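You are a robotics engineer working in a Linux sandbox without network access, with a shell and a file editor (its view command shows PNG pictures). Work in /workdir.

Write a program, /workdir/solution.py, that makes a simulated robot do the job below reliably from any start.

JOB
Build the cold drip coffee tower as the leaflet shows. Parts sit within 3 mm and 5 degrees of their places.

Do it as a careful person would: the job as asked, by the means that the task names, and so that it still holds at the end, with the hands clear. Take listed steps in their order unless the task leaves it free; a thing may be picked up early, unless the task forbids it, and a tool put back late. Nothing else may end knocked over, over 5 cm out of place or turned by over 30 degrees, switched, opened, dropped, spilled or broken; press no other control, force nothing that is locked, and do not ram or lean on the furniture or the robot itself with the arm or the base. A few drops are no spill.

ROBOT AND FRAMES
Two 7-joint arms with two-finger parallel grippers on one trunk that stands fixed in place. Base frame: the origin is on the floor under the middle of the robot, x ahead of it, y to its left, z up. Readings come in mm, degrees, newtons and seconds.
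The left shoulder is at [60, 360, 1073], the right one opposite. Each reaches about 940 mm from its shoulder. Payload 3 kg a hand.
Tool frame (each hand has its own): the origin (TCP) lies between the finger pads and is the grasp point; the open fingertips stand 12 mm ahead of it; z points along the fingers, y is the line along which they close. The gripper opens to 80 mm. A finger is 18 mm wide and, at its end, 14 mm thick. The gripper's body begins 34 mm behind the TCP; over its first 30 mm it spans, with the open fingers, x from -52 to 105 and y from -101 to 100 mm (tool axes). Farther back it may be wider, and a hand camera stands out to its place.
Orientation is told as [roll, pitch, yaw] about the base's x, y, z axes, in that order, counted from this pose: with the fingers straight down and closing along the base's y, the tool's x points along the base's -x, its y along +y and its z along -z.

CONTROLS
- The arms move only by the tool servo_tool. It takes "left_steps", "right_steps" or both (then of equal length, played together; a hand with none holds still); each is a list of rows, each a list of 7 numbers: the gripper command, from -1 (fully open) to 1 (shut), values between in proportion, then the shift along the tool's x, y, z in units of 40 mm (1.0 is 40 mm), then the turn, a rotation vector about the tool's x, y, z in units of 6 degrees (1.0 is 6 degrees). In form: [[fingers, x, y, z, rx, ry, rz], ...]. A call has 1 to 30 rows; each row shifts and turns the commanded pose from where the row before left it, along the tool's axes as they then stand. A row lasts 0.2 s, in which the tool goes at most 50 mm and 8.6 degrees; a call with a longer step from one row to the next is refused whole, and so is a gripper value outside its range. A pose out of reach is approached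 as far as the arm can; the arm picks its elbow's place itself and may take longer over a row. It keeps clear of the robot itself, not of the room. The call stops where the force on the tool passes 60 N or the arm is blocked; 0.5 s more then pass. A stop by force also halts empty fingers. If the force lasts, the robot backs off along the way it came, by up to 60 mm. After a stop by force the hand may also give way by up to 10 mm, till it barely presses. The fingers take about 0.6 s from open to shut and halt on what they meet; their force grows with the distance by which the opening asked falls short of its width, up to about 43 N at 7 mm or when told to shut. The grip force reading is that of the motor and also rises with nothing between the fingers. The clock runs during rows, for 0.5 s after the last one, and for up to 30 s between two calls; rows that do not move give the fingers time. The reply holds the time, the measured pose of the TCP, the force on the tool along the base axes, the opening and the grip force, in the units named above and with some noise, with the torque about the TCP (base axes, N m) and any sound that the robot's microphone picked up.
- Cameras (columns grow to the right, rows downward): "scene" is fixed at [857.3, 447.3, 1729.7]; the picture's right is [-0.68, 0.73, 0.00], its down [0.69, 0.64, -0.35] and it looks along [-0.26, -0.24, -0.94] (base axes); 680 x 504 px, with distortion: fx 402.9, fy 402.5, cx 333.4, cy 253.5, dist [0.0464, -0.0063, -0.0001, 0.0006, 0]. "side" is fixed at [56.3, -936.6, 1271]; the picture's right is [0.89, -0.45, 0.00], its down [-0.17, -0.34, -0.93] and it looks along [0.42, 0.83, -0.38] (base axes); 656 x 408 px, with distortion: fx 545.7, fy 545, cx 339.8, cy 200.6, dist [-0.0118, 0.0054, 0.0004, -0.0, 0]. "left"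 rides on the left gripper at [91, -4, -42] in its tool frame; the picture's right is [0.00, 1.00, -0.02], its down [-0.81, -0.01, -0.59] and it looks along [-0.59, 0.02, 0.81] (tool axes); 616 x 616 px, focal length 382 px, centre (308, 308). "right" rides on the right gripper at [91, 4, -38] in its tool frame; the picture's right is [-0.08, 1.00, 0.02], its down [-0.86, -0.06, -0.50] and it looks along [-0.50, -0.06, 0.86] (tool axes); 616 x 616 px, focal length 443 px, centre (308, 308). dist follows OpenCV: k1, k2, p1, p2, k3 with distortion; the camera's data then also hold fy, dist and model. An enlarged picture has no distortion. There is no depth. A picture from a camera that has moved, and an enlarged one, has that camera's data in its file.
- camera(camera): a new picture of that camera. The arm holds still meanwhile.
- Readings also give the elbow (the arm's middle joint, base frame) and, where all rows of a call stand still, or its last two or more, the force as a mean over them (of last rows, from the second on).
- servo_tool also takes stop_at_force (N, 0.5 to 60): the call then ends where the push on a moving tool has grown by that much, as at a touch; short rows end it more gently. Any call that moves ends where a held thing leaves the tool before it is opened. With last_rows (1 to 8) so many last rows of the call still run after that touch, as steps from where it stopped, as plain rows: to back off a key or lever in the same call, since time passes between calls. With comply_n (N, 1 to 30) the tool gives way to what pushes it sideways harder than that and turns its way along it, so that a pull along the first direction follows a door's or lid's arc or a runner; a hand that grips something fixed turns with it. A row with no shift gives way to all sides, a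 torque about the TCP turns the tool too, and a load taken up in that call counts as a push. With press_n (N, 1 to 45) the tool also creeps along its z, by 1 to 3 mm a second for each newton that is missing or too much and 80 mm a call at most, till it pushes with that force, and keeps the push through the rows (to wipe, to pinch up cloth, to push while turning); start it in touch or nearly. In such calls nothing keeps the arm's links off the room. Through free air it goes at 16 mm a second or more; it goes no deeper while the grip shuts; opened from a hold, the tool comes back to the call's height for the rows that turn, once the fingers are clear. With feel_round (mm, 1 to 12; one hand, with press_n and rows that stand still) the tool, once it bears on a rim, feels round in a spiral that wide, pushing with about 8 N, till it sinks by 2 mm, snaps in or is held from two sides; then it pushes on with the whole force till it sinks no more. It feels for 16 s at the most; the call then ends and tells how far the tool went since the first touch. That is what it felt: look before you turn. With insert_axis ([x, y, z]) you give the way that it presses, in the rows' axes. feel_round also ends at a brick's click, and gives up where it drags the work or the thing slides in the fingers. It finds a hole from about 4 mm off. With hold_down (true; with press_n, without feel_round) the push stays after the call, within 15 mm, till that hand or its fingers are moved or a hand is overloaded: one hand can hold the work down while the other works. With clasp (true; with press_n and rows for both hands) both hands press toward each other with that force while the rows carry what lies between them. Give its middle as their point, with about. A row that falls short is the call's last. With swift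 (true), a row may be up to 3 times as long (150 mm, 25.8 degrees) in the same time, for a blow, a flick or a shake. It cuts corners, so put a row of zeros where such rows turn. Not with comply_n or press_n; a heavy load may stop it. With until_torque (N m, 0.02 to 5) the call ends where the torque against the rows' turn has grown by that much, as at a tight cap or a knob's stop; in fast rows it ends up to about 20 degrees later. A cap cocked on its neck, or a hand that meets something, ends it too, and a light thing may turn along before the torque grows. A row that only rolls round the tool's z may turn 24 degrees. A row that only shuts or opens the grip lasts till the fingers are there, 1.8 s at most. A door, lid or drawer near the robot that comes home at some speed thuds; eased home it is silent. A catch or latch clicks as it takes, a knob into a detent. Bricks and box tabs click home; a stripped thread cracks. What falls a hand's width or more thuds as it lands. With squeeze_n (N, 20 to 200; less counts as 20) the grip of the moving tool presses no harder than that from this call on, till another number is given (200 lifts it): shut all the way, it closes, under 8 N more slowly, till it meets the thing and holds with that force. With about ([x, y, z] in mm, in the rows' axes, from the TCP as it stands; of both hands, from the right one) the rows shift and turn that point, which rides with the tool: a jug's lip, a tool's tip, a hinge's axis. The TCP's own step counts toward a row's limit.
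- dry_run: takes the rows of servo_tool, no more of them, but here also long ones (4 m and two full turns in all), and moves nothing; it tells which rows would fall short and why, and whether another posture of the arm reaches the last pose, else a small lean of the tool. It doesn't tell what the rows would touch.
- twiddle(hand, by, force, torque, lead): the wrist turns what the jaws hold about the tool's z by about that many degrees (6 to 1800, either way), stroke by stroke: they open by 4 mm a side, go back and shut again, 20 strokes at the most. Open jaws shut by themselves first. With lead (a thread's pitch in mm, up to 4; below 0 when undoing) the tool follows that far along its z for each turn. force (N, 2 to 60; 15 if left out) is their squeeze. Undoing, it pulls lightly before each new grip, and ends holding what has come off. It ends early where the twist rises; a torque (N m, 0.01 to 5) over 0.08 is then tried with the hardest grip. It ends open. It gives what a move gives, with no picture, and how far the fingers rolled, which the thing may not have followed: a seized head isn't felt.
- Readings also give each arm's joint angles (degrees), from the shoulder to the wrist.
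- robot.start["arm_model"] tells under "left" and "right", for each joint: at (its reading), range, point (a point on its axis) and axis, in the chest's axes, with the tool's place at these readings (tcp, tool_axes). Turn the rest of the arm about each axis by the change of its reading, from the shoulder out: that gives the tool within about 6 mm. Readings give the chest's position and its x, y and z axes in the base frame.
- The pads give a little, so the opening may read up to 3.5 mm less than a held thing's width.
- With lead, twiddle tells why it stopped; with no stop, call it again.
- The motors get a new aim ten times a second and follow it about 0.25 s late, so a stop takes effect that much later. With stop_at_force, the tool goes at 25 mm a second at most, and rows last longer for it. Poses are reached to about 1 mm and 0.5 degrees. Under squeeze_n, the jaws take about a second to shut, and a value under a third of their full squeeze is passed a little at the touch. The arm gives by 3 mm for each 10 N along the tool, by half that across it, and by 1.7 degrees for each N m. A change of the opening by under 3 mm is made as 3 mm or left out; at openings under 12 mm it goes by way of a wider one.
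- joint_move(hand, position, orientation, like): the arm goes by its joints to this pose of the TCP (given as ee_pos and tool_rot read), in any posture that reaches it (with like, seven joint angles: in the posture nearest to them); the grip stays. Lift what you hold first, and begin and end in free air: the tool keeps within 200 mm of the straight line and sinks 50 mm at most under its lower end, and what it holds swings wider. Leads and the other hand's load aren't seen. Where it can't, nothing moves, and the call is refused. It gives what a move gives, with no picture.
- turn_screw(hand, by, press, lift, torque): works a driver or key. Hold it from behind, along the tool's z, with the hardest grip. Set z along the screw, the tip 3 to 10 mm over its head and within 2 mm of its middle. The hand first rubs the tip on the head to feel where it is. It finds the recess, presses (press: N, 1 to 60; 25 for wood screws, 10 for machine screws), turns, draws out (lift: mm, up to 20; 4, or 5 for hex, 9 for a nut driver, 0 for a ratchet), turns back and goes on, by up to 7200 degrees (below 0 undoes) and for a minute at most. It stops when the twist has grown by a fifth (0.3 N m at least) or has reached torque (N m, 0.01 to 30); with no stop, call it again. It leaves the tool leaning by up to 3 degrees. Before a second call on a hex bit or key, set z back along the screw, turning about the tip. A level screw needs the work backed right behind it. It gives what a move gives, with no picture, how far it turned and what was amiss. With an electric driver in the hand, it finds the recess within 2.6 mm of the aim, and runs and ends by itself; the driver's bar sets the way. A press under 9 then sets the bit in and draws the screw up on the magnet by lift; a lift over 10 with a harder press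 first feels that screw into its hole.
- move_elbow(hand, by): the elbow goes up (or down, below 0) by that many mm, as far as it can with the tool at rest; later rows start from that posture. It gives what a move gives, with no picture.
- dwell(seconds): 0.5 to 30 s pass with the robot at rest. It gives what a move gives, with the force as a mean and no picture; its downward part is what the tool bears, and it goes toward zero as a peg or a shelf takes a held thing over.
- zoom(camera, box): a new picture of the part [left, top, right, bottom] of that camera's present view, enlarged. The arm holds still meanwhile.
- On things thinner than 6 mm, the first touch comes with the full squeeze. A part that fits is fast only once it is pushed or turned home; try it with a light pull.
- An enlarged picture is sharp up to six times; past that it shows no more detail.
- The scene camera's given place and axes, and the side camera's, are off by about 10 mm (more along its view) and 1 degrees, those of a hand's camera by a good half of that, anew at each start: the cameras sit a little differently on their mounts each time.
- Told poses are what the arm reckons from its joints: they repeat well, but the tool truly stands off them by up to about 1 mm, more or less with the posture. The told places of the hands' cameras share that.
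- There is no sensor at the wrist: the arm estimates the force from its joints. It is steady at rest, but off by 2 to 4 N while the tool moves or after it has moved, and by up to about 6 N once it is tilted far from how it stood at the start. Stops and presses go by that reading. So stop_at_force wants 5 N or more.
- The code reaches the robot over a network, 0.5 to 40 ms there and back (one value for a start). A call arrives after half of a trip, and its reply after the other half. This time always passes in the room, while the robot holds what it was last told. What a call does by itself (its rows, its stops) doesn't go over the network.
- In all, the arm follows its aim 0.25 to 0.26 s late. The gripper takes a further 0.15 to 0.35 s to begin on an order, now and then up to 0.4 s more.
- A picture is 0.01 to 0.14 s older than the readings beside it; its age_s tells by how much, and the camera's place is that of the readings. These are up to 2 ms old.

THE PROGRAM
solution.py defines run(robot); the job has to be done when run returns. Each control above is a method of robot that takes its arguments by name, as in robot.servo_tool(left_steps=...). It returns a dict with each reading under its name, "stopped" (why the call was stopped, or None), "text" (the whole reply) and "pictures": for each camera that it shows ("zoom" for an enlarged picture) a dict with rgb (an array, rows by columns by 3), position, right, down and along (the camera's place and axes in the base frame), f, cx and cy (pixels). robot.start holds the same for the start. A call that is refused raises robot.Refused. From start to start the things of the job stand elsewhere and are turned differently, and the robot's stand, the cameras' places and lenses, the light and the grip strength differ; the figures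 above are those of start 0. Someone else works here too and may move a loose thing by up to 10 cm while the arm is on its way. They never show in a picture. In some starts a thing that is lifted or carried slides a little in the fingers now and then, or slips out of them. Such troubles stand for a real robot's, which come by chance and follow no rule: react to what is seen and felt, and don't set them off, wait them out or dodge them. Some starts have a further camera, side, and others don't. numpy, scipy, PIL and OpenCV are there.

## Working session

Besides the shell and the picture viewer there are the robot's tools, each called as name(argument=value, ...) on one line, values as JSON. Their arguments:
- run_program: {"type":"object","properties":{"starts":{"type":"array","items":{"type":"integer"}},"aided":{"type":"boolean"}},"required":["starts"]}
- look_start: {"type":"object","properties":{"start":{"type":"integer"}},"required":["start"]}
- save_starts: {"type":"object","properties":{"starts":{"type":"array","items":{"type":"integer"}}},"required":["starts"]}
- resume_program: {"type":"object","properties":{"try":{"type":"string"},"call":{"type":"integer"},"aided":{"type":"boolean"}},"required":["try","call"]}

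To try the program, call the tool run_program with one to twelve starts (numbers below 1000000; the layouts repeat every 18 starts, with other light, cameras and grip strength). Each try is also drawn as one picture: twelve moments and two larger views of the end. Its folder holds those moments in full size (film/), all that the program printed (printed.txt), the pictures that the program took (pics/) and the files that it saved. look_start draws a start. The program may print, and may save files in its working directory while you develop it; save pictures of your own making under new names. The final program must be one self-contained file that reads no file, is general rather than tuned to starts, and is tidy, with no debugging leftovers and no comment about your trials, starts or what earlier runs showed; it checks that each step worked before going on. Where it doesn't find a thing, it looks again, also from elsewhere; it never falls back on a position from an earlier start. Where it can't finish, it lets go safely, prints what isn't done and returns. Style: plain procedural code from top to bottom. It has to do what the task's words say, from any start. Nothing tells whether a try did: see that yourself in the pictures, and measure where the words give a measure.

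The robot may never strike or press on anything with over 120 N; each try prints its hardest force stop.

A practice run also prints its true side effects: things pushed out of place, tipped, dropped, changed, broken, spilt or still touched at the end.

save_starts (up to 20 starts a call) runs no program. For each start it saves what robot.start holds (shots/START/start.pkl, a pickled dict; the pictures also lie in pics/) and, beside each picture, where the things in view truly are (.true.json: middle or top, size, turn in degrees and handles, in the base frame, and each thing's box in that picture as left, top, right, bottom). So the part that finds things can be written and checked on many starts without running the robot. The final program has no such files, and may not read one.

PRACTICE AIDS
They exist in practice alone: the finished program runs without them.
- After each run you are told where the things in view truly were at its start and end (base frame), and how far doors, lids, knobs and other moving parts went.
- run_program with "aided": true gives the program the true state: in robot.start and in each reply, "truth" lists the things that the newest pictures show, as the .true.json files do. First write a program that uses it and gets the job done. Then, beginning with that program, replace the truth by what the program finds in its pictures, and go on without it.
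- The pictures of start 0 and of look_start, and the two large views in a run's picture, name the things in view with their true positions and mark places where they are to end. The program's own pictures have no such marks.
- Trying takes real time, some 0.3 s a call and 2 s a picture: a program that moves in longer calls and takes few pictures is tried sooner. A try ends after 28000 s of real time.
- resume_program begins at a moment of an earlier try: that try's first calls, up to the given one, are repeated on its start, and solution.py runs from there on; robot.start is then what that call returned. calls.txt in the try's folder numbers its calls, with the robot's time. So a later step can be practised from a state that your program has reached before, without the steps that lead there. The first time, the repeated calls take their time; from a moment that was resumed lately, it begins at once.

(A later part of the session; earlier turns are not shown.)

```bash
cd /workdir && cat src/7_sight.py && cat runs/027_start54/dev.txt | cut -c1-260 && cat runs/027_start66/dev.txt | cut -c1-260
```

```text
# ---------------------------------------------------------------------------------------------
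# Keeping track of where things are
# ---------------------------------------------------------------------------------------------

# The left hand's survey poses, which the right hand mirrors: x, y, height, roll, pitch and yaw.
SURVEY = [(540, 300, 0, 0, 5, 15), (690, 300, -20, 5, 14, 0), (670, 280, -30, 15, 0, -65),
          (540, 70, 0, 0, -18, 0), (620, 80, -20, 0, 12, 0), (620, -10, -30, -20, 0, 55)]

# How far a part may have moved in the fingers, and the share of its edges from which a thing counts as seen.
PLAY = [1.6, 0.5, 1.6, 0.8, 2.5, 0.8]
SEEN = 0.35


def swing_to(hand, position, orientation):
    tool = frame(Rotation.from_euler("xyz", orientation, degrees=True).as_matrix(), position) @ DOWN
    angles = angles_now(hand)[None]
    for _ in range(2):
        angles = solve(hand, tool[None], angles, ease=0.3)[0]
    swing(hand, angles[0])


def aim_scene_camera():
    """Find the table's colour in the scene camera, and that camera's true pose from the parts that it shows."""
    parts = kit_without()
    middles = np.array([ball(item)[0] for item in parts])
    view = look("scene")
    table = W.random.dirichlet(np.full(len(parts), 0.2), (60, 60)) @ middles
    colours, seen = plan_layers([view], on_level(table[..., :2], W.table), lambda view: view.rgb)
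    W.white["scene"] = np.median(colours[seen > 0], axis=0)
    pivot = shift(*middles.mean(axis=0))
    for spread in ([14, 14, 12, 0.3, 0.3, 0.8], [3, 3, 8, 0.8, 0.8, 0.3]):
        seen = max((fit([view], parts, [], spread, pivot) for _ in range(2)), key=lambda result: result.share)
        W.scene = view.pose = inverse(motion_of(seen.change, pivot)) @ view.pose


def aim_post_camera(hand):
    """Find from the parts that it shows how a hand's camera is truly aimed at its post."""
    view = look(hand)
    seen = fit([view], kit_without(), [], [1, 1, 1, 0.4, 0.4, 0.3], view.pose)
    W.post_aim[hand] = inverse(motion_of(seen.change * (seen.share > SEEN), view.pose))


def distance_to(mask):
    """Signed distances on the floor plan to the marked cells."""
    if not mask.any():
        return np.full(mask.shape, 1000.0)
    return FLOOR_CELL * (ndimage.distance_transform_edt(~mask) - ndimage.distance_transform_edt(mask))


def chart_room(views):
    """Chart the patch that the kit covers, the doubtful room beside and behind it, and any coloured clutter."""
    kit, ground = kit_without(), on_level(FLOOR_PLAN, W.table + 50)
    edges = np.vstack([apply(item.pose, outline(solid, UP, 10)[0]) for item in kit for solid in item.solids])[:, :2]
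    rim = ConvexHull(edges).equations
    W.inward = -(FLOOR_PLAN @ rim[:, :2].T + rim[:, 2]).max(axis=2)
    furnished = FLOOR_PLAN[..., 0] > edges[:, 0].min()
    front = np.cumsum(W.inward > 0, axis=0) < (W.inward > 0).any(axis=0)
    W.to_doubt = distance_to(furnished & ~front & (W.inward < -50))
    layers, seen = plan_layers(views, ground)
    for view, free in zip(views, seen):
        eye = view.pose[:3, 3]
        bare = (render(kit + W.fixtures, eye, unit(ground.reshape(-1, 3) - eye))[1] == 1).all(axis=1)
        free *= ndimage.binary_erosion(bare.reshape(free.shape))
    coloured = plan_picture(length(layers[..., 1:]) > 0.14 + 0.3 * layers[..., 0], seen) > 0.5
    W.to_clutter = distance_to(furnished & ~front & ndimage.binary_opening(coloured, np.ones((2, 2))))


def survey():
    """Look over the table with both hands, and find the kit and what stands round it."""
    height, views = np.mean([tool_now(hand)[2, 3] for hand in HANDS]) + 90, []
    swing_to("right", (400, -330, height), (0, 0, 0))
    for hand, side in SIDES.items():
        set_opening(hand, 54)
        for x, y, z, roll, pitch, yaw in SURVEY:
            swing_to(hand, (x, 80 + side * y, height + z), (side * roll, pitch, side * yaw))
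            command("dwell", seconds=0.6)
            views.append(look(hand))
        swing_to(hand, (400, side * 330, height), (0, 0, 0))
    marks = calibrate(views)
    find_table(views)
    measure_kit(views)
    W.fixtures = [find_leaflet(marks)]
    doubtful = []
    for name in ["base", *UPRIGHTS, "pale shelf", "dark shelf", "valve holder", "tank lid", "grounds glass",
                 "water tank", "carafe", "shower screen"]:
        kind = "upright" if name in UPRIGHTS else name
        seen = locate(views, kind, kit_without(), RESTS[kind][0])
        W.items[name] = seen.items[0]
        if seen.share < SEEN:
            doubtful.append(name)
    W.items["drip valve"] = part("drip valve", W.items["valve holder"].pose @ shift(z=4 * W.tall))
    chart_room(views)
    W.fixtures += room_limits()
    choose_posts()
    for hand in HANDS:
        travel(hand, W.post[hand])
    command("dwell", seconds=0.6)
    aim_scene_camera()
    for hand in HANDS:
        aim_post_camera(hand)
    for name in doubtful:
        search(name)


def misfit(name, pose):
    """How far a part's middle is from where it would be in a pose, and by what angle it is turned from it."""
    item = W.items[name]
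    angle = lean(inverse(pose) @ item.pose) if item.solids[0].round else length(turn_between(pose, item.pose))
    return length(ball(item)[0] - ball(moved(item, pose))[0]), angle


def correct(names, motion):
    """Move what is believed of things."""
    W.items.update({name: moved(W.items[name], motion @ W.items[name].pose) for name in names})
    for hand, hold in W.held.items():
        hold.pose = inverse(W.items[hold.name].pose) @ tool_now(hand)


def refit(views, name, spread, pivot=None, beyond=0.0):
    """Set a part where the views show it, if that is beyond so much from where it was. Tells whether they do."""
    seen = best_fit(views, [W.items[name]], kit_without(name), spread, pivot)
    if seen.share > SEEN and max(misfit(name, seen.items[0].pose)) >= beyond:
        correct([name], seen.items[0].pose @ inverse(W.items[name].pose))
    return seen.share > SEEN


def is_missed(fits):
    """Whether views that should show a thing plainly do not."""
    counts = [seen.count for seen in fits]
    return sum(counts) > 80 and np.average([seen.share for seen in fits], weights=counts) < SEEN


def sight_joint(name, hand):
    """Measure a part against the tower with all three cameras.

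    Each camera is a little off, so a view is trusted mainly for how the two lie to each other in it.
    """
    item, step = W.items[name], STEPS[W.items[name].kind]
    gate = seat_of(name) @ shift(z=step.gates[-1] * W.tall * (over_seat(name) > 8))
    middle, across = ball(item)[0], max(max(solid.a, solid.b) for solid in item.solids)
    spot, radius = (middle + gate[:3, 3]) / 2, length(middle - gate[:3, 3]) / 2 + max(across, 35) + 30
    views = [look(camera, spot, radius) for camera in (hand, other(hand), "scene")]
    pivot, play = (tool_now(hand), PLAY) if hand in W.held else (shift(*middle), [2.5] * 6)
    refit(views, name, play, pivot, beyond=3)
    mates = [key for key in W.built if W.items[key].kind in step.mates and key != name]
    normal, pull = np.diag(np.r_[3, 3, 1.5, 0.01, 0.01, 1.5, play, [0.7] * 3, [2.0] * 6] ** -2.0), np.zeros(21)
    pull[2] = 0.5 * normal[2, 2] * (W.table - W.items["base"].pose[2, 3])
    for body, (label, names, centre, spread) in enumerate((("tower", mates, gate, [3, 3, 2, 0, 0, 1.5]),
                                                           (name, [name], pivot, [2.2, 2.2, 2.2, 1.5, 1.5, 1]))):
        fits = [fit([view], [W.items[key] for key in names], kit_without(*names), spread, centre) for view in views]
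        if is_missed(fits) and not (body and hand in W.held):
            raise Setback(f"the {label} is not where it should be")
        for number in np.flatnonzero([seen.share > SEEN and seen.count > 15 for seen in fits]):
            seen, mix = fits[number], np.eye(6, 21, 6 * body)
            mix[:3, 12 + 3 * number:15 + 3 * number] = centre[:3, :3].T
            ray = np.r_[(inverse(centre) @ views[number].pose)[:3, 3], 0, 0, 0]
            doubt = np.eye(6) * (0.2 / seen.share) ** 2 + np.outer(ray, ray) * 0.012 ** 2
            soften = mix.T @ np.linalg.inv(np.eye(6) + seen.normal[:6, :6] @ doubt)
            normal, pull = normal + soften @ seen.normal[:6, :6] @ mix, pull + soften @ seen.pull[:6]
    change = np.linalg.solve(normal, pull)
    correct([key for key in W.built if key != name], motion_of(change[:6], gate))
    correct([name], motion_of(change[6:12], pivot))


def sight_tower():
    """Set the tower where the free cameras show it, and list the parts of it that they miss in their places."""
    stand_back()
    base = W.items["base"]
    views = [look(camera, base.pose[:3, 3] + 150 * UP, 240) for camera in (*HANDS, "scene") if camera not in W.held]
    seen = best_fit(views, [W.items[name] for name in W.built], kit_without(*W.built), sliding("base", 3, 2))
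    if seen.share > SEEN:
        correct(W.built, seen.items[0].pose @ inverse(base.pose))
    return [name for name in W.built
            if is_missed([fit([view], [W.items[name]], kit_without(name), [1.2] * 6) for view in views])]


def stand_back():
    """Take the empty hands to their posts, and open them so that their cameras see past the fingers."""
    for hand in sorted(HANDS, key=lambda hand: -tool_now(hand)[2, 3]):
        if hand not in W.held:
            travel(hand, W.post[hand])
            set_opening(hand, 80)


def look_at(spot, earlier):
    """A view of a spot by an empty hand, from a side from which the earlier views do not show it."""
    hand = max((hand for hand in HANDS if hand not in W.held), key=lambda hand: SIDES[hand] * (spot[1] - 50))
    if not W.held:
        travel(other(hand), W.post[other(hand)])
    eyes = spot + W.random.uniform(260, 340, (300, 1)) * unit(W.random.normal((-0.3, 0, 1), (0.45, 0.55, 0), (300, 3)))
    sides, obstacles = unit(eyes - spot), surroundings() + robot_now(other(hand))
    stale = sum(np.exp(-4 * length(sides - unit(view.pose[:3, 3] - spot)) ** 2) for view in earlier)
    in_front = [item for item in obstacles if length(ball(item)[0] - spot) > 20]
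    hidden = np.isfinite(render(in_front, spot + 10 * UP, sides)[0])
    angles = viewpoint(hand, eyes, spot, lambda places: 4 * stale + 6 * hidden, obstacles)
    if angles is not None:
        travel(hand, angles)
        command("dwell", seconds=0.5)
    return look(hand)


def squared(name, item):
    """A part in the pose, of those that look alike, that is nearest to its seat's or has a level y axis."""
    if item.solids[0].round and 20 < lean(item.pose) < 160:
        level = unit(np.cross(UP, item.pose[:3, 2]))
        return moved(item, frame(np.c_[np.cross(level, item.pose[:3, 2]), level, item.pose[:3, 2]], item.pose[:3, 3]))
    return moved(item, min(item.pose @ symmetries(item.kind, 1), key=lambda pose: length(turn_between(seat_of(name), pose))))


def likeliest(views, name, guesses):
    """The best fit of a part near one of the guessed poses or anywhere on the table, perhaps leaning on something."""
    item, others = W.items[name], kit_without(name)
    starts = [locate(views, item.kind, others, side) for side in RESTS[item.kind]]
    starts += [fit(views, [moved(item, pose)], others, [spread] * 6) for pose in guesses for spread in (2, 8)]
    fits = [fit(views, start.items, others, [1.5] * 6) for start in starts]
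    return max(fits, key=merit)


def search(name):
    """Look for a part round where it was last, and then all over the table, until it is clearly seen."""
    item, views = W.items[name], [look("scene")]
    guesses = [item.pose, seat_of(name)] if name in ORDER else [item.pose]
    guesses += [W.items["valve holder"].pose @ shift(z=4 * W.tall)] * (name == "drip valve")
    spots = [ball(item)[0][:2]] * 2 + [W.random.choice(FLOOR_PLAN[W.inward > 0]) for _ in range(5)]
    for spot in spots:
        views.append(look_at(np.r_[spot, W.table + 20], views))
        found = likeliest(views[:1] + views[1:][-3:], name, guesses).items[0]
        views.append(look_at(ball(found)[0], views))
        seen = likeliest(views[:1] + views[-2:], name, guesses + [found.pose])
        if seen.share > 0.5 and seen.count > 60 and length(ball(seen.items[0])[0] - ball(found)[0]) < 80:
            pose = squared(name, seen.items[0]).pose if name in ORDER else seen.items[0].pose
            return correct(W.built if name == "base" else [name], pose @ inverse(item.pose))
    raise Setback(f"the {name} is nowhere to be seen")


   opening l 54.0 54.0
   opening r 54.0 54.0
   locate base 0.91 1595
   locate upright 0.89 629
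   locate upright 0.82 878
   locate pale shelf 0.69 1057
   locate dark shelf 0.77 1289
   locate valve holder 0.53 718
   locate tank lid 0.78 672
   locate grounds glass 0.72 881
   locate water tank 0.44 1080
   locate carafe 0.41 762
   locate shower screen 0.28 289
   swing l 83.4 [ 407.  323. 1159.] [ -4. -53.  -3. 159.  39.  58. -22.] dq 1 w 54.0  
   swing r 84.9 [ 366. -350. 1034.] [ -5. -28. -11. 153.  27.  79. -25.] dq 0 w 54.0  
   swing r 86.3 [ 379. -380. 1034.] [-16. -17. -20. 155.  54.  90. -56.] dq 1 w 54.0  
   fit#0 base ['l13'] sh 0.79 n 1018 [-0.8  0.9 -0.1 -0.   0.1  0. ]
   fit#1 base ['r14'] sh 0.72 n 1010 [ 0.7 -0.5  1.2 -0.2  0.  -0.1]
   swing r 89.9 [ 426. -405.  952.] [-18.  -1. -18. 154.  70.  81. -52.] dq 4 w 54.0  
   swing r 91.1 [ 436. -435.  848.] [-21.  15. -15. 153.  86.  72. -49.] dq 1 w 54.0  
   fit#2 shower screen ['s15', 'r16'] sh 0.26 n 136 [-0.4  0.3 -0.3  0.   0.1  0. ]
   fit#3 shower screen ['s15', 'r16'] sh 0.27 n 138 [-2.2 12.6 11.6 -1.4  2.1 -0.3]
   fit#4 shower screen ['s15', 'r16'] sh 0.10 n 65 [-0.2  1.2 -0.1  0.2  0.1  0. ]
   fit#5 shower screen ['s15', 'r16'] sh 0.17 n 63 [-5.9 -6.6  1.6 -1.5  0.5  0.3]
   fit#6 shower screen ['s15', 'r16'] sh 0.47 n 68 [-0.1 -0.1 -0.  -0.  -0.   0. ]
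   fit#7 shower screen ['s15', 'r16'] sh 0.67 n 36 [ 0.4  0.   0.1 -0.   0.1  0.1]
   fit#8 shower screen ['s15', 'r16'] sh 0.29 n 136 [-0.2  0.  -0.2  0.1  0.  -0. ]
   fit#9 shower screen ['s15', 'r16'] sh 0.27 n 136 [ 0.2 -0.2  0.3 -0.   0.1  0. ]
   fit#10 shower screen ['s15', 'r16'] sh 0.16 n 65 [ 0.   0.6 -0.1  0.1  0.   0. ]
   fit#11 shower screen ['s15', 'r16'] sh 0.26 n 60 [ 0.1 -0.6  0.  -0.1 -0.   0. ]
   LIKELIEST#0 shower screen ['s15', 'r16'] sh 0.47 n 68 [943.6 367.1 702.9] lean 0 ([815.0, -113.0, 704.0], 0)
   swing r 94.8 [ 380. -380. 1034.] [-16. -17. -20. 155.  54.  90. -56.] dq 0 w 54.0  
   swing l 96.4 [ 522.  357. 1167.] [ -3. -29.  -4. 141.  33.  51. -27.] dq 0 w 54.0  
   swing l 98.0 [ 646.  384. 1127.] [ -3.  -5.  -3. 123.  28.  44. -33.] dq 1 w 54.0  
   swing l 99.5 [ 758.  401. 1035.] [ -2.  19.  -3. 105.  22.  38. -39.] dq 1 w 54.0  
   swing l 101.1 [835. 407. 900.] [ -2.  43.  -2.  87.  17.  31. -44.] dq 0 w 54.0  
   fit#12 shower screen ['s15', 'r16', 'l17'] sh 0.26 n 136 [-0.5  0.3 -0.3  0.1  0.1  0. ]
   fit#13 shower screen ['s15', 'r16', 'l17'] sh 0.30 n 138 [-3.4 11.1  9.7 -0.6 -0.8 -0.1]
   fit#14 shower screen ['s15', 'r16', 'l17'] sh 0.08 n 65 [ 0.3  0.9 -0.1  0.1 -0.  -0. ]
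< truncated lines 275-659 >
...15', 'l20', 'r21', 'r22'] sh 0.24 n 57 [ 0.1 -0.3 -0.  -0.  -0.   0. ]
   fit#77 shower screen ['s15', 'l20', 'r21', 'r22'] sh 0.28 n 57 [-3.   3.   0.1  0.8  0.6  0. ]
   fit#78 shower screen ['s15', 'l20', 'r21', 'r22'] sh 0.48 n 69 [ 0.2 -0.1  0.2  0.1  0.  -0. ]
   fit#79 shower screen ['s15', 'l20', 'r21', 'r22'] sh 0.50 n 38 [-0.3  0.2 -0.2 -0.1  0.   0. ]
   fit#80 shower screen ['s15', 'l20', 'r21', 'r22'] sh 0.43 n 112 [-0.2 -0.5 -0.4 -0.  -0.1 -0. ]
   fit#81 shower screen ['s15', 'l20', 'r21', 'r22'] sh 0.34 n 102 [-0.  -0.  -0.  -0.1  0.   0. ]
   fit#82 shower screen ['s15', 'l20', 'r21', 'r22'] sh 0.26 n 58 [ 0.2 -0.4 -0.  -0.  -0.1 -0. ]
   fit#83 shower screen ['s15', 'l20', 'r21', 'r22'] sh 0.32 n 57 [-0.   0.1  0.   0.   0.   0. ]
   LIKELIEST#6 shower screen ['s15', 'l20', 'r21', 'r22'] sh 0.48 n 69 [1005.9  -76.   731.4] lean 0 ([902.0, -210.0, 731.0], 0)
   swing r 181.6 [ 826. -129.  964.] [  21.   44.   -1.   74.  -31.   48. -112.] dq 1 w 54.0  
   swing r 183.0 [888. -47. 926.] [  23.   60.   -4.   59.  -41.   24. -141.] dq 1 w 54.0  
   fit#84 shower screen ['s15', 'r22', 'r23'] sh 0.17 n 12 [-0.1 -0.1 -0.  -0.   0.   0. ]
   fit#85 shower screen ['s15', 'r22', 'r23'] sh 0.60 n 10 [-1.7 -3.1  0.6 -0.5  0.2  0.1]
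   fit#86 shower screen ['s15', 'r22', 'r23'] sh 0.23 n 57 [ 0.1 -0.4 -0.1 -0.1 -0.   0. ]
   fit#87 shower screen ['s15', 'r22', 'r23'] sh 0.30 n 58 [-3.1  3.   0.   0.6  0.4  0. ]
   fit#88 shower screen ['s15', 'r22', 'r23'] sh 0.15 n 155 [-0.6  0.5 -0.2  0.   0.1  0. ]
   fit#89 shower screen ['s15', 'r22', 'r23'] sh 0.28 n 155 [-15.8 -10.2   0.3   1.    1.    0.2]
   fit#90 shower screen ['s15', 'r22', 'r23'] sh 0.82 n 141 [-0.1 -0.1  0.2  0.1 -0.1  0. ]
   fit#91 shower screen ['s15', 'r22', 'r23'] sh 0.54 n 37 [-0.1  0.3  0.1 -0.1 -0.   0. ]
   fit#92 shower screen ['s15', 'r22', 'r23'] sh 0.17 n 12 [-0.1 -0.  -0.  -0.   0.   0. ]
   fit#93 shower screen ['s15', 'r22', 'r23'] sh 0.33 n 9 [ 0.  0.  0.  0. -0.  0.]
   fit#94 shower screen ['s15', 'r22', 'r23'] sh 0.26 n 58 [ 0.2 -0.3 -0.  -0.  -0.  -0. ]
   fit#95 shower screen ['s15', 'r22', 'r23'] sh 0.32 n 57 [ 0.   0.1  0.   0.   0.  -0. ]
   fit#96 shower screen ['s15', 'r22', 'r23'] sh 0.18 n 155 [-0.1 -0.1  0.  -0.   0.   0. ]
   fit#97 shower screen ['s15', 'r22', 'r23'] sh 0.30 n 156 [ 0.  -0.2  0.2  0.   0.  -0. ]
   LIKELIEST#7 shower screen ['s15', 'r22', 'r23'] sh 0.82 n 141 [ 901.8 -209.9  731.4] lean 0 ([902.0, -210.0, 731.0], 0)
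   swing r 187.9 [795.   4. 920.] [ 27.  48.   1.  77. -38.  31. -70.] dq 0 w 54.0  
   swing r 190.3 [674.  37. 914.] [ 32.  36.   4.  95. -35.  37.   1.] dq 0 w 54.0  
   swing r 192.7 [538.  38. 908.] [ 36.  24.   7. 113. -32.  44.  72.] dq 1 w 54.0  
   fit#98 shower screen ['s15', 'r22', 'r23', 'r24'] sh 0.17 n 12 [-0.2 -0.1 -0.  -0.   0.  -0. ]
   fit#99 shower screen ['s15', 'r22', 'r23', 'r24'] sh 0.40 n 10 [-1.8 -2.   0.3 -0.3  0.2  0. ]
   fit#100 shower screen ['s15', 'r22', 'r23', 'r24'] sh 0.20 n 111 [-1.   2.1  0.9  0.1  0.4 -0. ]
   fit#101 shower screen ['s15', 'r22', 'r23', 'r24'] sh 0.29 n 114 [ -2.5   2.3 -10.1   0.   11.7   0.2]
   fit#102 shower screen ['s15', 'r22', 'r23', 'r24'] sh 0.57 n 49 [-0.1  0.2 -0.   0.1  0.1  0. ]
   fit#103 shower screen ['s15', 'r22', 'r23', 'r24'] sh 0.54 n 37 [-0.1  0.3  0.  -0.1 -0.   0. ]
   fit#104 shower screen ['s15', 'r22', 'r23', 'r24'] sh 0.08 n 12 [-0.1 -0.  -0.  -0.   0.   0. ]
   fit#105 shower screen ['s15', 'r22', 'r23', 'r24'] sh 0.22 n 9 [-0.1 -0.1  0.  -0.   0.  -0. ]
   fit#106 shower screen ['s15', 'r22', 'r23', 'r24'] sh 0.34 n 112 [-1.   0.8  0.3  0.2  0.3 -0. ]
   fit#107 shower screen ['s15', 'r22', 'r23', 'r24'] sh 0.30 n 121 [ 0.1 -0.2  0.4 -0.1  0.   0. ]
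   LIKELIEST#8 shower screen ['s15', 'r22', 'r23', 'r24'] sh 0.57 n 49 [1011.   208.   731.1] lean 0 ([902.0, -210.0, 731.0], 0)
   swing r 196.6 [ 520. -198.  967.] [ 22.   8.  -1. 122.  -6.  70.  50.] dq 2 w 54.0  
   swing r 197.9 [ 414. -295. 1046.] [  8.  -7.  -8. 131.  18.  95.  29.] dq 0 w 54.0  
   swing r 199.5 [ 387. -346. 1016.] [ -8.  -3. -15. 141.  41. 100.  -0.] dq 6 w 54.0  
   swing r 201.7 [ 386. -417. 1011.] [-24.   1. -23. 152.  64. 105. -30.] dq 11 w 54.0  
   swing l 203.6 [ 465.  367. 1225.] [ -2. -46.  -3. 148.  18.  47. -72.] dq 2 w 54.0  
   swing l 204.7 [ 521.  366. 1239.] [ -1. -35.  -3. 139.  15.  45. -81.] dq 1 w 54.0  
   swing l 205.7 [ 581.  360. 1244.] [ -0. -24.  -2. 130.  13.  43. -90.] dq 1 w 54.0  
   swing l 206.8 [ 642.  350. 1236.] [   1.  -13.   -1.  120.   10.   41. -100.] dq 3 w 54.0  
   swing l 208.0 [ 703.  335. 1217.] [   1.   -2.    0.  111.    8.   39. -109.] dq 3 w 54.0  
   swing l 209.0 [ 759.  317. 1188.] [   2.    8.    1.  102.    5.   37. -118.] dq 3 w 54.0  
   swing l 210.2 [ 812.  298. 1148.] [   3.   19.    2.   93.    3.   35. -127.] dq 2 w 54.0  
   swing l 211.3 [ 856.  276. 1098.] [   4.   30.    3.   84.    0.   33. -136.] dq 1 w 54.0  
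   swing l 212.3 [ 892.  255. 1040.] [   5.   41.    4.   75.   -2.   31. -145.] dq 1 w 54.0  
   swing l 213.4 [917. 236. 976.] [   5.   52.    4.   65.   -5.   29. -154.] dq 0 w 54.0  
   fit#108 shower screen ['s15', 'r24', 'l25'] sh 0.17 n 12 [-0.2 -0.1 -0.  -0.   0.   0. ]
   fit#109 shower screen ['s15', 'r24', 'l25'] sh 0.40 n 10 [-1.7 -2.   0.4 -0.3  0.2  0. ]
   fit#110 shower screen ['s15', 'r24', 'l25'] sh 0.20 n 111 [-1.   2.2  0.9  0.1  0.5 -0. ]
   fit#111 shower screen ['s15', 'r24', 'l25'] sh 0.26 n 117 [  0.1   4.4 -12.5   3.4   5.6   0. ]
   fit#112 shower screen ['s15', 'r24', 'l25'] sh 0.45 n 148 [ 0.4 -0.   0.3 -0.2  0.2  0. ]
   fit#113 shower screen ['s15', 'r24', 'l25'] sh 0.47 n 146 [ 0.5  0.2  1.8 -1.   1.5 -0. ]
   fit#114 shower screen ['s15', 'r24', 'l25'] sh 0.42 n 138 [-0.1  0.1  0.1  0.1 -0.1  0. ]
   fit#115 shower screen ['s15', 'r24', 'l25'] sh 0.23 n 30 [-0.1  0.3 -0.1 -0.  -0.  -0. ]
   fit#116 shower screen ['s15', 'r24', 'l25'] sh 0.17 n 12 [-0.1 -0.  -0.  -0.   0.   0. ]
   fit#117 shower screen ['s15', 'r24', 'l25'] sh 0.22 n 9 [-0.1 -0.1  0.  -0.   0.  -0. ]
   fit#118 shower screen ['s15', 'r24', 'l25'] sh 0.30 n 111 [-0.5  0.6  0.2  0.1  0.2  0. ]
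   fit#119 shower screen ['s15', 'r24', 'l25'] sh 0.27 n 116 [-0.2 -0.1 -0.9  0.   0.2  0. ]
   fit#120 shower screen ['s15', 'r24', 'l25'] sh 0.46 n 148 [ 0.1  0.   0.2 -0.1  0.   0. ]
   fit#121 shower screen ['s15', 'r24', 'l25'] sh 0.48 n 145 [-0. -0.  0. -0.  0.  0.]
   LIKELIEST#9 shower screen ['s15', 'r24', 'l25'] sh 0.48 n 145 [1011.5  208.2  733. ] lean 2 ([902.0, -210.0, 731.0], 0)
   swing l 218.1 [852. 240. 912.] [  20.   45.  -13.   91.    5.    8. -142.] dq 2 w 54.0  
   swing l 219.5 [768. 323. 915.] [  36.   38.  -31.  116.   16.  -12. -130.] dq 3 w 54.0  
   fit#122 shower screen ['s15', 'r24', 'l25', 'l26'] sh 0.17 n 12 [-0.2 -0.1 -0.  -0.   0.  -0. ]
   fit#123 shower screen ['s15', 'r24', 'l25', 'l26'] sh 0.40 n 10 [-1.7 -1.9  0.3 -0.3  0.2  0. ]
   fit#124 shower screen ['s15', 'r24', 'l25', 'l26'] sh 0.21 n 110 [-1.   2.   1.  -0.   0.3 -0. ]
   fit#125 shower screen ['s15', 'r24', 'l25', 'l26'] sh 0.29 n 120 [  1.    4.1 -12.9   0.9  12.1   0. ]
   fit#126 shower screen ['s15', 'r24', 'l25', 'l26'] sh 0.41 n 56 [-0.1  0.1 -0.  -0.   0.1 -0. ]
   fit#127 shower screen ['s15', 'r24', 'l25', 'l26'] sh 0.23 n 30 [-0.1  0.3 -0.1 -0.  -0.  -0. ]
   fit#128 shower screen ['s15', 'r24', 'l25', 'l26'] sh 0.17 n 12 [-0.1 -0.  -0.  -0.   0.   0. ]
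   fit#129 shower screen ['s15', 'r24', 'l25', 'l26'] sh 0.11 n 9 [-0.1 -0.   0.  -0.   0.  -0. ]
   fit#130 shower screen ['s15', 'r24', 'l25', 'l26'] sh 0.29 n 112 [-0.6  0.5  0.1  0.1  0.1  0. ]
   fit#131 shower screen ['s15', 'r24', 'l25', 'l26'] sh 0.31 n 117 [-0.   0.3 -0.  -0.   0.2  0. ]
   LIKELIEST#10 shower screen ['s15', 'r24', 'l25', 'l26'] sh 0.41 n 56 [ 860.  -402.6  731.1] lean 0 ([902.0, -210.0, 731.0], 0)
   swing l 223.1 [ 751.  310. 1006.] [  27.   20.  -21.  119.   15.    4. -108.] dq 1 w 54.0  
   swing l 224.4 [ 706.  293. 1126.] [ 17.   2. -11. 122.  17.  21. -88.] dq 1 w 54.0  
   swing l 225.8 [ 625.  272. 1246.] [  8. -17.  -1. 124.  19.  37. -68.] dq 0 w 54.0  
   swing l 227.0 [ 515.  243. 1328.] [ -1. -35.  10. 127.  21.  53. -48.] dq 1 w 54.0  
   swing l 228.0 [ 484.  294. 1292.] [ -2. -42.   5. 137.  21.  52. -53.] dq 2 w 54.0  
   swing l 229.1 [ 450.  335. 1249.] [ -3. -50.   1. 147.  21.  51. -59.] dq 2 w 54.0  
   swing l 230.1 [ 415.  363. 1201.] [ -4. -57.  -4. 157.  22.  50. -64.] dq 1 w 54.0  
   swing r 232.7 [ 488. -411. 1087.] [ -5.   5. -22. 118.  41. 107. -27.] dq 1 w 54.0  
   swing r 234.4 [ 588. -347. 1227.] [  4.   9. -11.  84.  18. 109. -24.] dq 3 w 54.0  
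   swing r 235.8 [ 731. -392. 1114.] [ -0.  33.  -7.  64.  10.  96. -35.] dq 2 w 54.0  
   swing r 237.2 [ 828. -444.  972.] [ -4.  57.  -3.  44.   2.  84. -47.] dq 2 w 54.0  
   fit#132 shower screen ['s15', 'l26', 'r27'] sh 0.17 n 12 [-0.2 -0.1 -0.  -0.   0.  -0. ]
   fit#133 shower screen ['s15', 'l26', 'r27'] sh 0.30 n 10 [-1.6 -1.3  0.2 -0.2  0.3  0. ]
   fit#134 shower screen ['s15', 'l26', 'r27'] sh 0.23 n 57 [ 0.1 -0.4 -0.  -0.1 -0.   0. ]
   fit#135 shower screen ['s15', 'l26', 'r27'] sh 0.27 n 56 [-3.1  2.9  0.1  0.9  0.6 -0. ]
   fit#136 shower screen ['s15', 'l26', 'r27'] sh 0.28 n 151 [-0.5  0.4  0.1 -0.3 -0.1 -0. ]
   fit#137 shower screen ['s15', 'l26', 'r27'] sh 0.21 n 150 [ 0.  -6.3  0.4 -3.6 -1.2 -0.4]
   fit#138 shower screen ['s15', 'l26', 'r27'] sh 0.42 n 71 [ 0.1  0.   0.2 -0.1  0.   0. ]
   fit#139 shower screen ['s15', 'l26', 'r27'] sh 0.52 n 33 [ 0.   0.3  0.  -0.  -0.  -0. ]
   fit#140 shower screen ['s15', 'l26', 'r27'] sh 0.08 n 12 [-0.1 -0.  -0.  -0.   0.   0. ]
   fit#141 shower screen ['s15', 'l26', 'r27'] sh 0.11 n 9 [-0.1 -0.   0.  -0.   0.  -0. ]
   fit#142 shower screen ['s15', 'l26', 'r27'] sh 0.26 n 58 [ 0.2 -0.4 -0.  -0.  -0.1 -0. ]
   fit#143 shower screen ['s15', 'l26', 'r27'] sh 0.30 n 59 [ 0.   0.1  0.  -0.  -0.  -0. ]
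   fit#144 shower screen ['s15', 'l26', 'r27'] sh 0.28 n 152 [-0.2  0.1  0.1 -0.1 -0.1  0. ]
   fit#145 shower screen ['s15', 'l26', 'r27'] sh 0.19 n 154 [ 0.  -0.1 -0.  -0.1  0.  -0. ]
   LIKELIEST#11 shower screen ['s15', 'l26', 'r27'] sh 0.42 n 71 [1002.9  -72.1  731.3] lean 0 ([902.0, -210.0, 731.0], 0)
   swing r 240.9 [ 693. -502. 1152.] [-10.  35. -12.  54.  19. 110. -34.] dq 2 w 54.0  
   swing r 242.4 [ 511. -508. 1331.] [-17.  14. -19.  64.  36. 137. -21.] dq 1 w 54.0  
   swing r 244.8 [ 502. -510. 1220.] [-19.  10. -20.  94.  45. 127. -24.] dq 1 w 54.0  
   swing r 246.3 [ 459. -483. 1109.] [-22.   5. -22. 123.  55. 116. -27.] dq 0 w 54.0  
   swing r 247.9 [ 386. -418. 1011.] [-24.   1. -23. 152.  64. 105. -30.] dq 1 w 54.0  
   swing l 249.2 [ 428.  313. 1221.] [ -0. -55.   2. 154.  22.  48. -56.] dq 0 w 54.0  
   swing l 250.1 [ 435.  254. 1235.] [  1. -52.   9. 150.  24.  47. -50.] dq 1 w 54.0  
   swing l 251.2 [ 480.  261. 1195.] [  4. -39.   7. 146.  14.  46. -37.] dq 1 w 54.0  
   swing l 252.3 [ 522.  266. 1141.] [  6. -27.   5. 142.   4.  44. -23.] dq 0 w 54.0  
   swing l 253.6 [ 559.  270. 1078.] [  8. -14.   3. 137.  -6.  42. -10.] dq 0 w 54.0  
   swing l 254.7 [ 588.  273. 1005.] [ 11.  -1.   1. 133. -16.  41.   3.] dq 5 w 54.0  
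   swing l 255.9 [605. 277. 924.] [ 13.  12.  -1. 128. -25.  39.  17.] dq 1 w 54.0  
   fit#146 shower screen ['s15', 'l26', 'r27', 'l28'] sh 0.17 n 12 [-0.2 -0.1 -0.  -0.   0.  -0. ]
   fit#147 shower screen ['s15', 'l26', 'r27', 'l28'] sh 0.60 n 10 [-1.7 -3.   0.6 -0.5  0.2  0.1]
   fit#148 shower screen ['s15', 'l26', 'r27', 'l28'] sh 0.23 n 57 [ 0.1 -0.4 -0.1 -0.1 -0.1  0. ]
   fit#149 shower screen ['s15', 'l26', 'r27', 'l28'] sh 0.27 n 56 [-3.1  3.   0.   0.4  0.6  0. ]
   fit#150 shower screen ['s15', 'l26', 'r27', 'l28'] sh 0.42 n 71 [ 0.1  0.   0.2 -0.1  0.   0. ]
   fit#151 shower screen ['s15', 'l26', 'r27', 'l28'] sh 0.48 n 33 [-0.   0.3  0.  -0.  -0.  -0. ]
   fit#152 shower screen ['s15', 'l26', 'r27', 'l28'] sh 0.17 n 12 [-0.1 -0.  -0.  -0.   0.   0. ]
   fit#153 shower screen ['s15', 'l26', 'r27', 'l28'] sh 0.33 n 9 [ 0.  0.  0.  0. -0.  0.]
   fit#154 shower screen ['s15', 'l26', 'r27', 'l28'] sh 0.26 n 58 [ 0.3 -0.4 -0.  -0.  -0.1 -0. ]
   fit#155 shower screen ['s15', 'l26', 'r27', 'l28'] sh 0.32 n 57 [-0.   0.1  0.   0.   0.  -0. ]
   LIKELIEST#12 shower screen ['s15', 'l26', 'r27', 'l28'] sh 0.42 n 71 [1002.9  -72.1  731.3] lean 0 ([902.0, -210.0, 731.0], 0)
   swing l 259.6 [ 583.  265. 1183.] [  5. -16.   6. 125.  -2.  52. -13.] dq 0 w 54.0  
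   swing l 261.1 [ 444.  214. 1395.] [ -3. -43.  12. 122.  21.  66. -42.] dq 2 w 54.0  
   swing l 262.1 [ 444.  275. 1337.] [ -3. -48.   7. 133.  21.  60. -49.] dq 2 w 54.0  
   swing l 263.2 [ 434.  326. 1272.] [ -3. -52.   2. 145.  21.  55. -57.] dq 1 w 54.0  
   swing l 264.3 [ 415.  363. 1202.] [ -4. -57.  -4. 157.  22.  50. -64.] dq 2 w 54.0  
   swing r 265.9 [ 505. -318. 1123.] [ -4. -11. -10. 129.  48.  86. -37.] dq 0 w 54.0  
   swing r 268.1 [ 601. -263. 1177.] [ 10.  -6.  -4. 111.  14.  70. -90.] dq 4 w 54.0  
   swing r 269.5 [ 738. -230. 1129.] [  10.   15.   -1.   96.   10.   54. -109.] dq 3 w 54.0  
   swing r 271.0 [ 845. -189. 1053.] [  10.   35.    2.   80.    6.   38. -128.] dq 0 w 54.0  
   swing r 272.5 [ 914. -156.  959.] [  10.   55.    6.   65.    2.   22. -148.] dq 2 w 54.0  
   fit#156 shower screen ['s15', 'l28', 'r29'] sh 0.17 n 12 [-0.1 -0.1 -0.  -0.   0.   0. ]
   fit#157 shower screen ['s15', 'l28', 'r29'] sh 0.30 n 10 [-1.6 -1.2  0.1 -0.2  0.3  0. ]
   fit#158 shower screen ['s15', 'l28', 'r29'] sh 0.19 n 57 [ 0.1 -0.2 -0.  -0.  -0.   0. ]
   fit#159 shower screen ['s15', 'l28', 'r29'] sh 0.26 n 56 [-3.4  2.9 -0.   0.7  0.4  0.1]
   fit#160 shower screen ['s15', 'l28', 'r29'] sh 0.23 n 146 [-0.2  0.2  0.1 -0.1  0.   0. ]
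   fit#161 shower screen ['s15', 'l28', 'r29'] sh 0.24 n 144 [ 0.5  4.7  0.7  0.3 -0.4 -0.1]
   fit#162 shower screen ['s15', 'l28', 'r29'] sh 0.92 n 166 [-0.  -0.  -0.4  0.1  0.2  0. ]
   fit#163 shower screen ['s15', 'l28', 'r29'] sh 0.63 n 111 [-0.  -0.   0.1  0.  -0.1  0. ]
   fit#164 shower screen ['s15', 'l28', 'r29'] sh 0.17 n 12 [-0.1 -0.  -0.  -0.   0.   0. ]
   fit#165 shower screen ['s15', 'l28', 'r29'] sh 0.11 n 9 [-0.1 -0.   0.  -0.   0.  -0. ]
   fit#166 shower screen ['s15', 'l28', 'r29'] sh 0.29 n 58 [ 0.2 -0.4 -0.1 -0.  -0.1 -0. ]
   fit#167 shower screen ['s15', 'l28', 'r29'] sh 0.29 n 57 [ 0.2  0.   0.1 -0.  -0.  -0. ]
   fit#168 shower screen ['s15', 'l28', 'r29'] sh 0.23 n 146 [-0.1  0.1  0.1 -0.1 -0.  -0. ]
   fit#169 shower screen ['s15', 'l28', 'r29'] sh 0.25 n 146 [ 0.3  0.2  0.1 -0.1 -0.1 -0. ]
   LIKELIEST#13 shower screen ['s15', 'l28', 'r29'] sh 0.92 n 166 [ 902.5 -209.5  730.7] lean 0 ([902.0, -210.0, 731.0], 0)
Setback: the shower screen is nowhere to be seen
Not done: first upright, second upright, carafe, pale shelf, grounds glass, shower screen, dark shelf, water tank, drip valve, tank lid
```

```bash
cd /workdir && cat fv.py && cat src/dev.py | head -120 && grep -h "locate" runs/027_start66/dev.txt
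```

```text
"python3 fv.py run_dir fit# ... -> v/f.png"
from off import *
def loadrun(d):
    d='/workdir/runs/'+d; L=pickle.load(open(d+'/dev.pkl','rb'));vars(W).update(L['end']);W.arms={};W.tried=[];W.post_aim=getattr(W,'post_aim',{});vars(W).update(L['room'] if isinstance(L['room'],dict) else {})
    for h in HANDS: learn_arm(h,L['start'])
    L['files']=sorted((f for f in glob.glob(d+'/pics/*.png') if not f.split('/')[-1].startswith('000_')),key=lambda f:int(f.split('/')[-1].split('_')[0]))
    return L
def withrgb(L,v):
    v.rgb=cv2.imread(L['files'][v.n])[...,::-1].copy();return v
if __name__=='__main__':
    ims=[]
    for a in sys.argv[1:]:
        if 'start' in a: L=loadrun(a);continue
        V,items,others,spread,pivot,res=L['fits'][int(a)]
        ims+=[cv2.resize(draw(withrgb(L,v),res,others,crop=False),(600,600),interpolation=cv2.INTER_AREA) for v in V]
    n=2 if len(ims)<=4 else 3
    ims+=[ims[0]*0]*(-len(ims)%n)
    im=np.vstack([np.hstack(ims[k:k+n]) for k in range(0,len(ims),n)])
    cv2.imwrite('/workdir/v/f.png',im if n==2 else cv2.resize(im,None,fx=.8,fy=.8,interpolation=cv2.INTER_AREA))


# ---- dev wrapper
import pickle as _pk, time as _tm, sys as _sys, traceback as _tb, copy as _cp
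np.set_printoptions(suppress=True, precision=1, linewidth=200, legacy='1.25')
_L = dict(fits=[], pics=0, states=[], path=[])
def _wrap(name):
    def deco(f):
        g = globals()[name]; globals()[name] = lambda *a, **k: f(g, *a, **k)
    return deco
def _strip(v): return SimpleNamespace(**{k: x for k, x in vars(v).items() if k not in ('rgb', 'features', 'free')})
@_wrap('look')
def _(g, *a, **k):
    v = g(*a, **k); v.n = _L['pics']; _L['pics'] += 1; _L.setdefault('views', []).append(_strip(v)); _L['views'][-1].reply = {k: x for k, x in W.reply.items() if k not in ('pictures', 'text', 'arm_model')}; return v
@_wrap('fit')
def _(g, views, items, others, spread, pivot=None):
    r = g(views, items, others, spread, pivot)
    if W.post and _sys._getframe(2).f_code.co_name not in ('locate', '<listcomp>', '<genexpr>') or _sys._getframe(3).f_code.co_name == 'sight_joint':
        _L['fits'].append(([_strip(v) for v in views], items, list(others), spread, pivot, r.items))
        print('   fit#%d' % (len(_L['fits']) - 1), items[0].kind, [v.camera[0] + str(v.n) for v in views], 'sh %.2f n %d' % (r.share, r.count), r.change[:6])
    return r
@_wrap('command')
def _(g, c, **k):
    try: return g(c, **k)
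    finally: _logc(c)
def _logc(c):
    _L['path'].append((c, W.reply['clock'], [angles_now(h) for h in HANDS], [W.reply[h + '_gripper_width'] for h in HANDS], [W.reply[h + '_ft_force'] for h in HANDS], [W.reply[h + '_torque'] for h in HANDS]))
    x = ' '.join(l for l in W.reply['text'].split('\n') if not l.startswith(('left_', 'right_', 'chest', 'clock', 'hardest', 'stops so')) and 'joints allow' not in l)
    if x and 'changed by as much as was asked' not in x or 'sound' in x: print('   !', c, W.reply['clock'], x[:250])
    _L['path'][-1] += (x,)
@_wrap('glide')
def _(g, hand, target, step=12.0, force=None):
    a = tool_now(hand); f = np.array(W.reply[hand + '_ft_force']); r = g(hand, target, step, force); b = tool_now(hand)
    if _sys._getframe(2).f_code.co_name != 'settle': print('   glide', hand[0], W.reply['clock'], _sys._getframe(2).f_code.co_name, (target - a)[:3, 3], 'left', (target - b)[:3, 3], '%.1f' % length(turn_between(b, target)), 'dF', W.reply[hand + '_ft_force'] - f, 'w', W.reply[hand + '_gripper_width'], 'HIT' * r)
    return r
@_wrap('swing')
def _(g, hand, q, *a):
    r = g(hand, q, *a)
    if W.post: print('   swing', hand[0], W.reply['clock'], tool_now(hand)[:3, 3].round(), q.round(), 'dq %.0f' % abs(q - angles_now(hand)).max(), 'w', W.reply[hand + '_gripper_width'], 'STOPPED' * r, 'REFUSED %d' % a if a else '')
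    return r
@_wrap('grip')
def _(g, name, move):
    r = g(name, move); print('   grip', name, '%.1f' % move.grasp.width, W.reply[move.hand + '_gripper_width'], W.reply[move.hand + '_gripper_force'], r); return r
def _desc(m):
    p = m.grasp.pose; return '%s[%d,%d,%d t%d %s w%d]%.1f' % (m.hand[0], *p[:3, 3], 180.4 - lean(p), '^' if p[2, 0] > .01 else 'v' if p[2, 0] < -.01 else '-', m.grasp.width, m.cost)
def _state(): return _cp.deepcopy({k: v for k, v in vars(W).items() if k not in ('robot', 'arms', 'reply', 'lens', 'inward', 'to_doubt', 'to_clutter')} | {'reply': {k: v for k, v in W.reply.items() if k != 'pictures'}})
for _n in ('pick', 'hand_over', 'place', 'lay_down'):
    @_wrap(_n)
    def _(g, name, move, *a, _n=_n):
        _L['states'].append((_n, name, move, _state()))
        print(_n.upper(), name, _desc(move), 't', W.reply['clock'], 'state', len(_L['states']) - 1, 'call', W.robot.n); return g(name, move, *a)
def _true(name):
    it = W.items[name]; c = ball(it)[0]
    T = [t for t in _L.get('truth', []) if it.kind in t['name']]
    return min(T, key=lambda t: length(t['centre'] - c)) if T else None
def note(tag, name, move):
    seat = seat_of(name) @ move.turn; it = W.items[name]; t = _true(name); b = _true('base')
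    print(' ', tag, name, 'off', (ball(it)[0] - ball(moved(it, seat))[0]) @ W.items['base'].pose[:3, :3], 'ang %.1f' % misfit(name, seat)[1],
          '' if not (t and b) else ('TRUE err', ball(it)[0] - t['centre'], 'tilt', t['tilt'], 'foot %.1f' % ((t['foot_top_z'][0] - b['foot_top_z'][0]) / _L['tall'])))
class _Robot:
    def __init__(s, r): s.r = r; s.start = r.start; s.Refused = r.Refused; s.n = 0
    def __getattr__(s, k):
        def f(**a):
            o = getattr(s.r, k)(**a); s.n += 1
            if k in ('camera', 'zoom') and o.get('truth'):
                T = o['truth']['things'] if isinstance(o['truth'], dict) else o['truth']
                _L.setdefault('truths', {})[_L['pics']] = T
                _L['truth'] = T + [t for t in _L.get('truth', []) if t['name'] not in [u['name'] for u in T]]
                for t in T:
                    if 'upright' in t['name']: _L['tall'] = max(t['size']) / 231
            return o
        return f
@_wrap('survey')
def _(g):
    g(); print('SURVEY table %.1f wide %.3f tall %.3f' % (W.table, W.wide, W.tall), {k[:8]: ball(v)[0][:2].round().tolist() for k, v in W.items.items()})
@_wrap('run')
def _(g, robot):
    import io, contextlib
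    out = io.StringIO()
    with contextlib.redirect_stdout(out):
        try: g(_Robot(robot))
        except Exception: print('CRASH', _tb.format_exc())
    open('dev.txt', 'w').write(out.getvalue()); _L['end'] = _state(); _L['room'] = {k: getattr(W, k, None) for k in ('inward', 'to_doubt', 'to_clutter', 'lens')}
    _L['start'] = {k: v for k, v in robot.start.items() if k != 'pictures'}
    _pk.dump(_L, open('dev.pkl', 'wb'))
    print([l[:110] for l in out.getvalue().split('\n') if l and not l.startswith((' ', 'PICK', 'HAND_', 'PLACE', 'SURVEY', 'before', 'after'))][-5:])
PATIENCE = 11
@_wrap('sight_joint')
def _(g, name, hand):
    a = (inverse(seat_of(name)) @ W.items[name].pose)[:3, 3]; g(name, hand); b = inverse(seat_of(name)) @ W.items[name].pose
    print('   joint', a, '->', b[:3, 3], 'lean %.1f' % lean(b))

@_wrap('feel_down')
def _(g, hand):
    a = tool_now(hand); g(hand); print('   FEEL', (tool_now(hand) - a)[:3, 3], W.reply['clock'])
@_wrap('likeliest')
def _(g, views, name, guesses):
    _L.setdefault('searches', []).append(([_strip(v) for v in views], name, guesses, _state(), _L.get('truth')))
    r = g(views, name, guesses); t = _true(name)
    print('   LIKELIEST#%d' % (len(_L['searches']) - 1), name, [v.camera[0] + str(v.n) for v in views], 'sh %.2f n %d' % (r.share, r.count), ball(r.items[0])[0], 'lean %.0f' % lean(r.items[0].pose), t and (t['centre'], t['tilt'])); return r
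@_wrap('locate')
def _(g, views, kind, others, side):
    r = g(views, kind, others, side)
    if not W.post: print('   locate', kind, '%.2f %d' % (r.share, r.count))
    return r
@_wrap('is_missed')
def _(g, fits):
    r = g(fits); n = sum(f.count for f in fits)
    if _sys._getframe(2).f_code.co_name != 'sight_joint': print('   check', fits[0].items[0].kind, '%.2f' % (sum(f.share * f.count for f in fits) / max(n, 1)), n, 'MISSED' * bool(r))
    return r
@_wrap('set_opening')
def _(g, hand, opening):
    g(hand, opening); print('   opening', hand[0], '%.1f' % opening, W.reply[hand + '_gripper_width'])
   locate base 0.96 1883
   locate upright 0.99 847
   locate upright 0.92 1148
   locate pale shelf 0.95 1752
   locate dark shelf 0.89 1507
   locate valve holder 0.69 686
   locate tank lid 0.88 405
   locate grounds glass 0.81 460
   locate water tank 0.73 1515
   locate carafe 0.72 994
   locate shower screen 0.27 135
```

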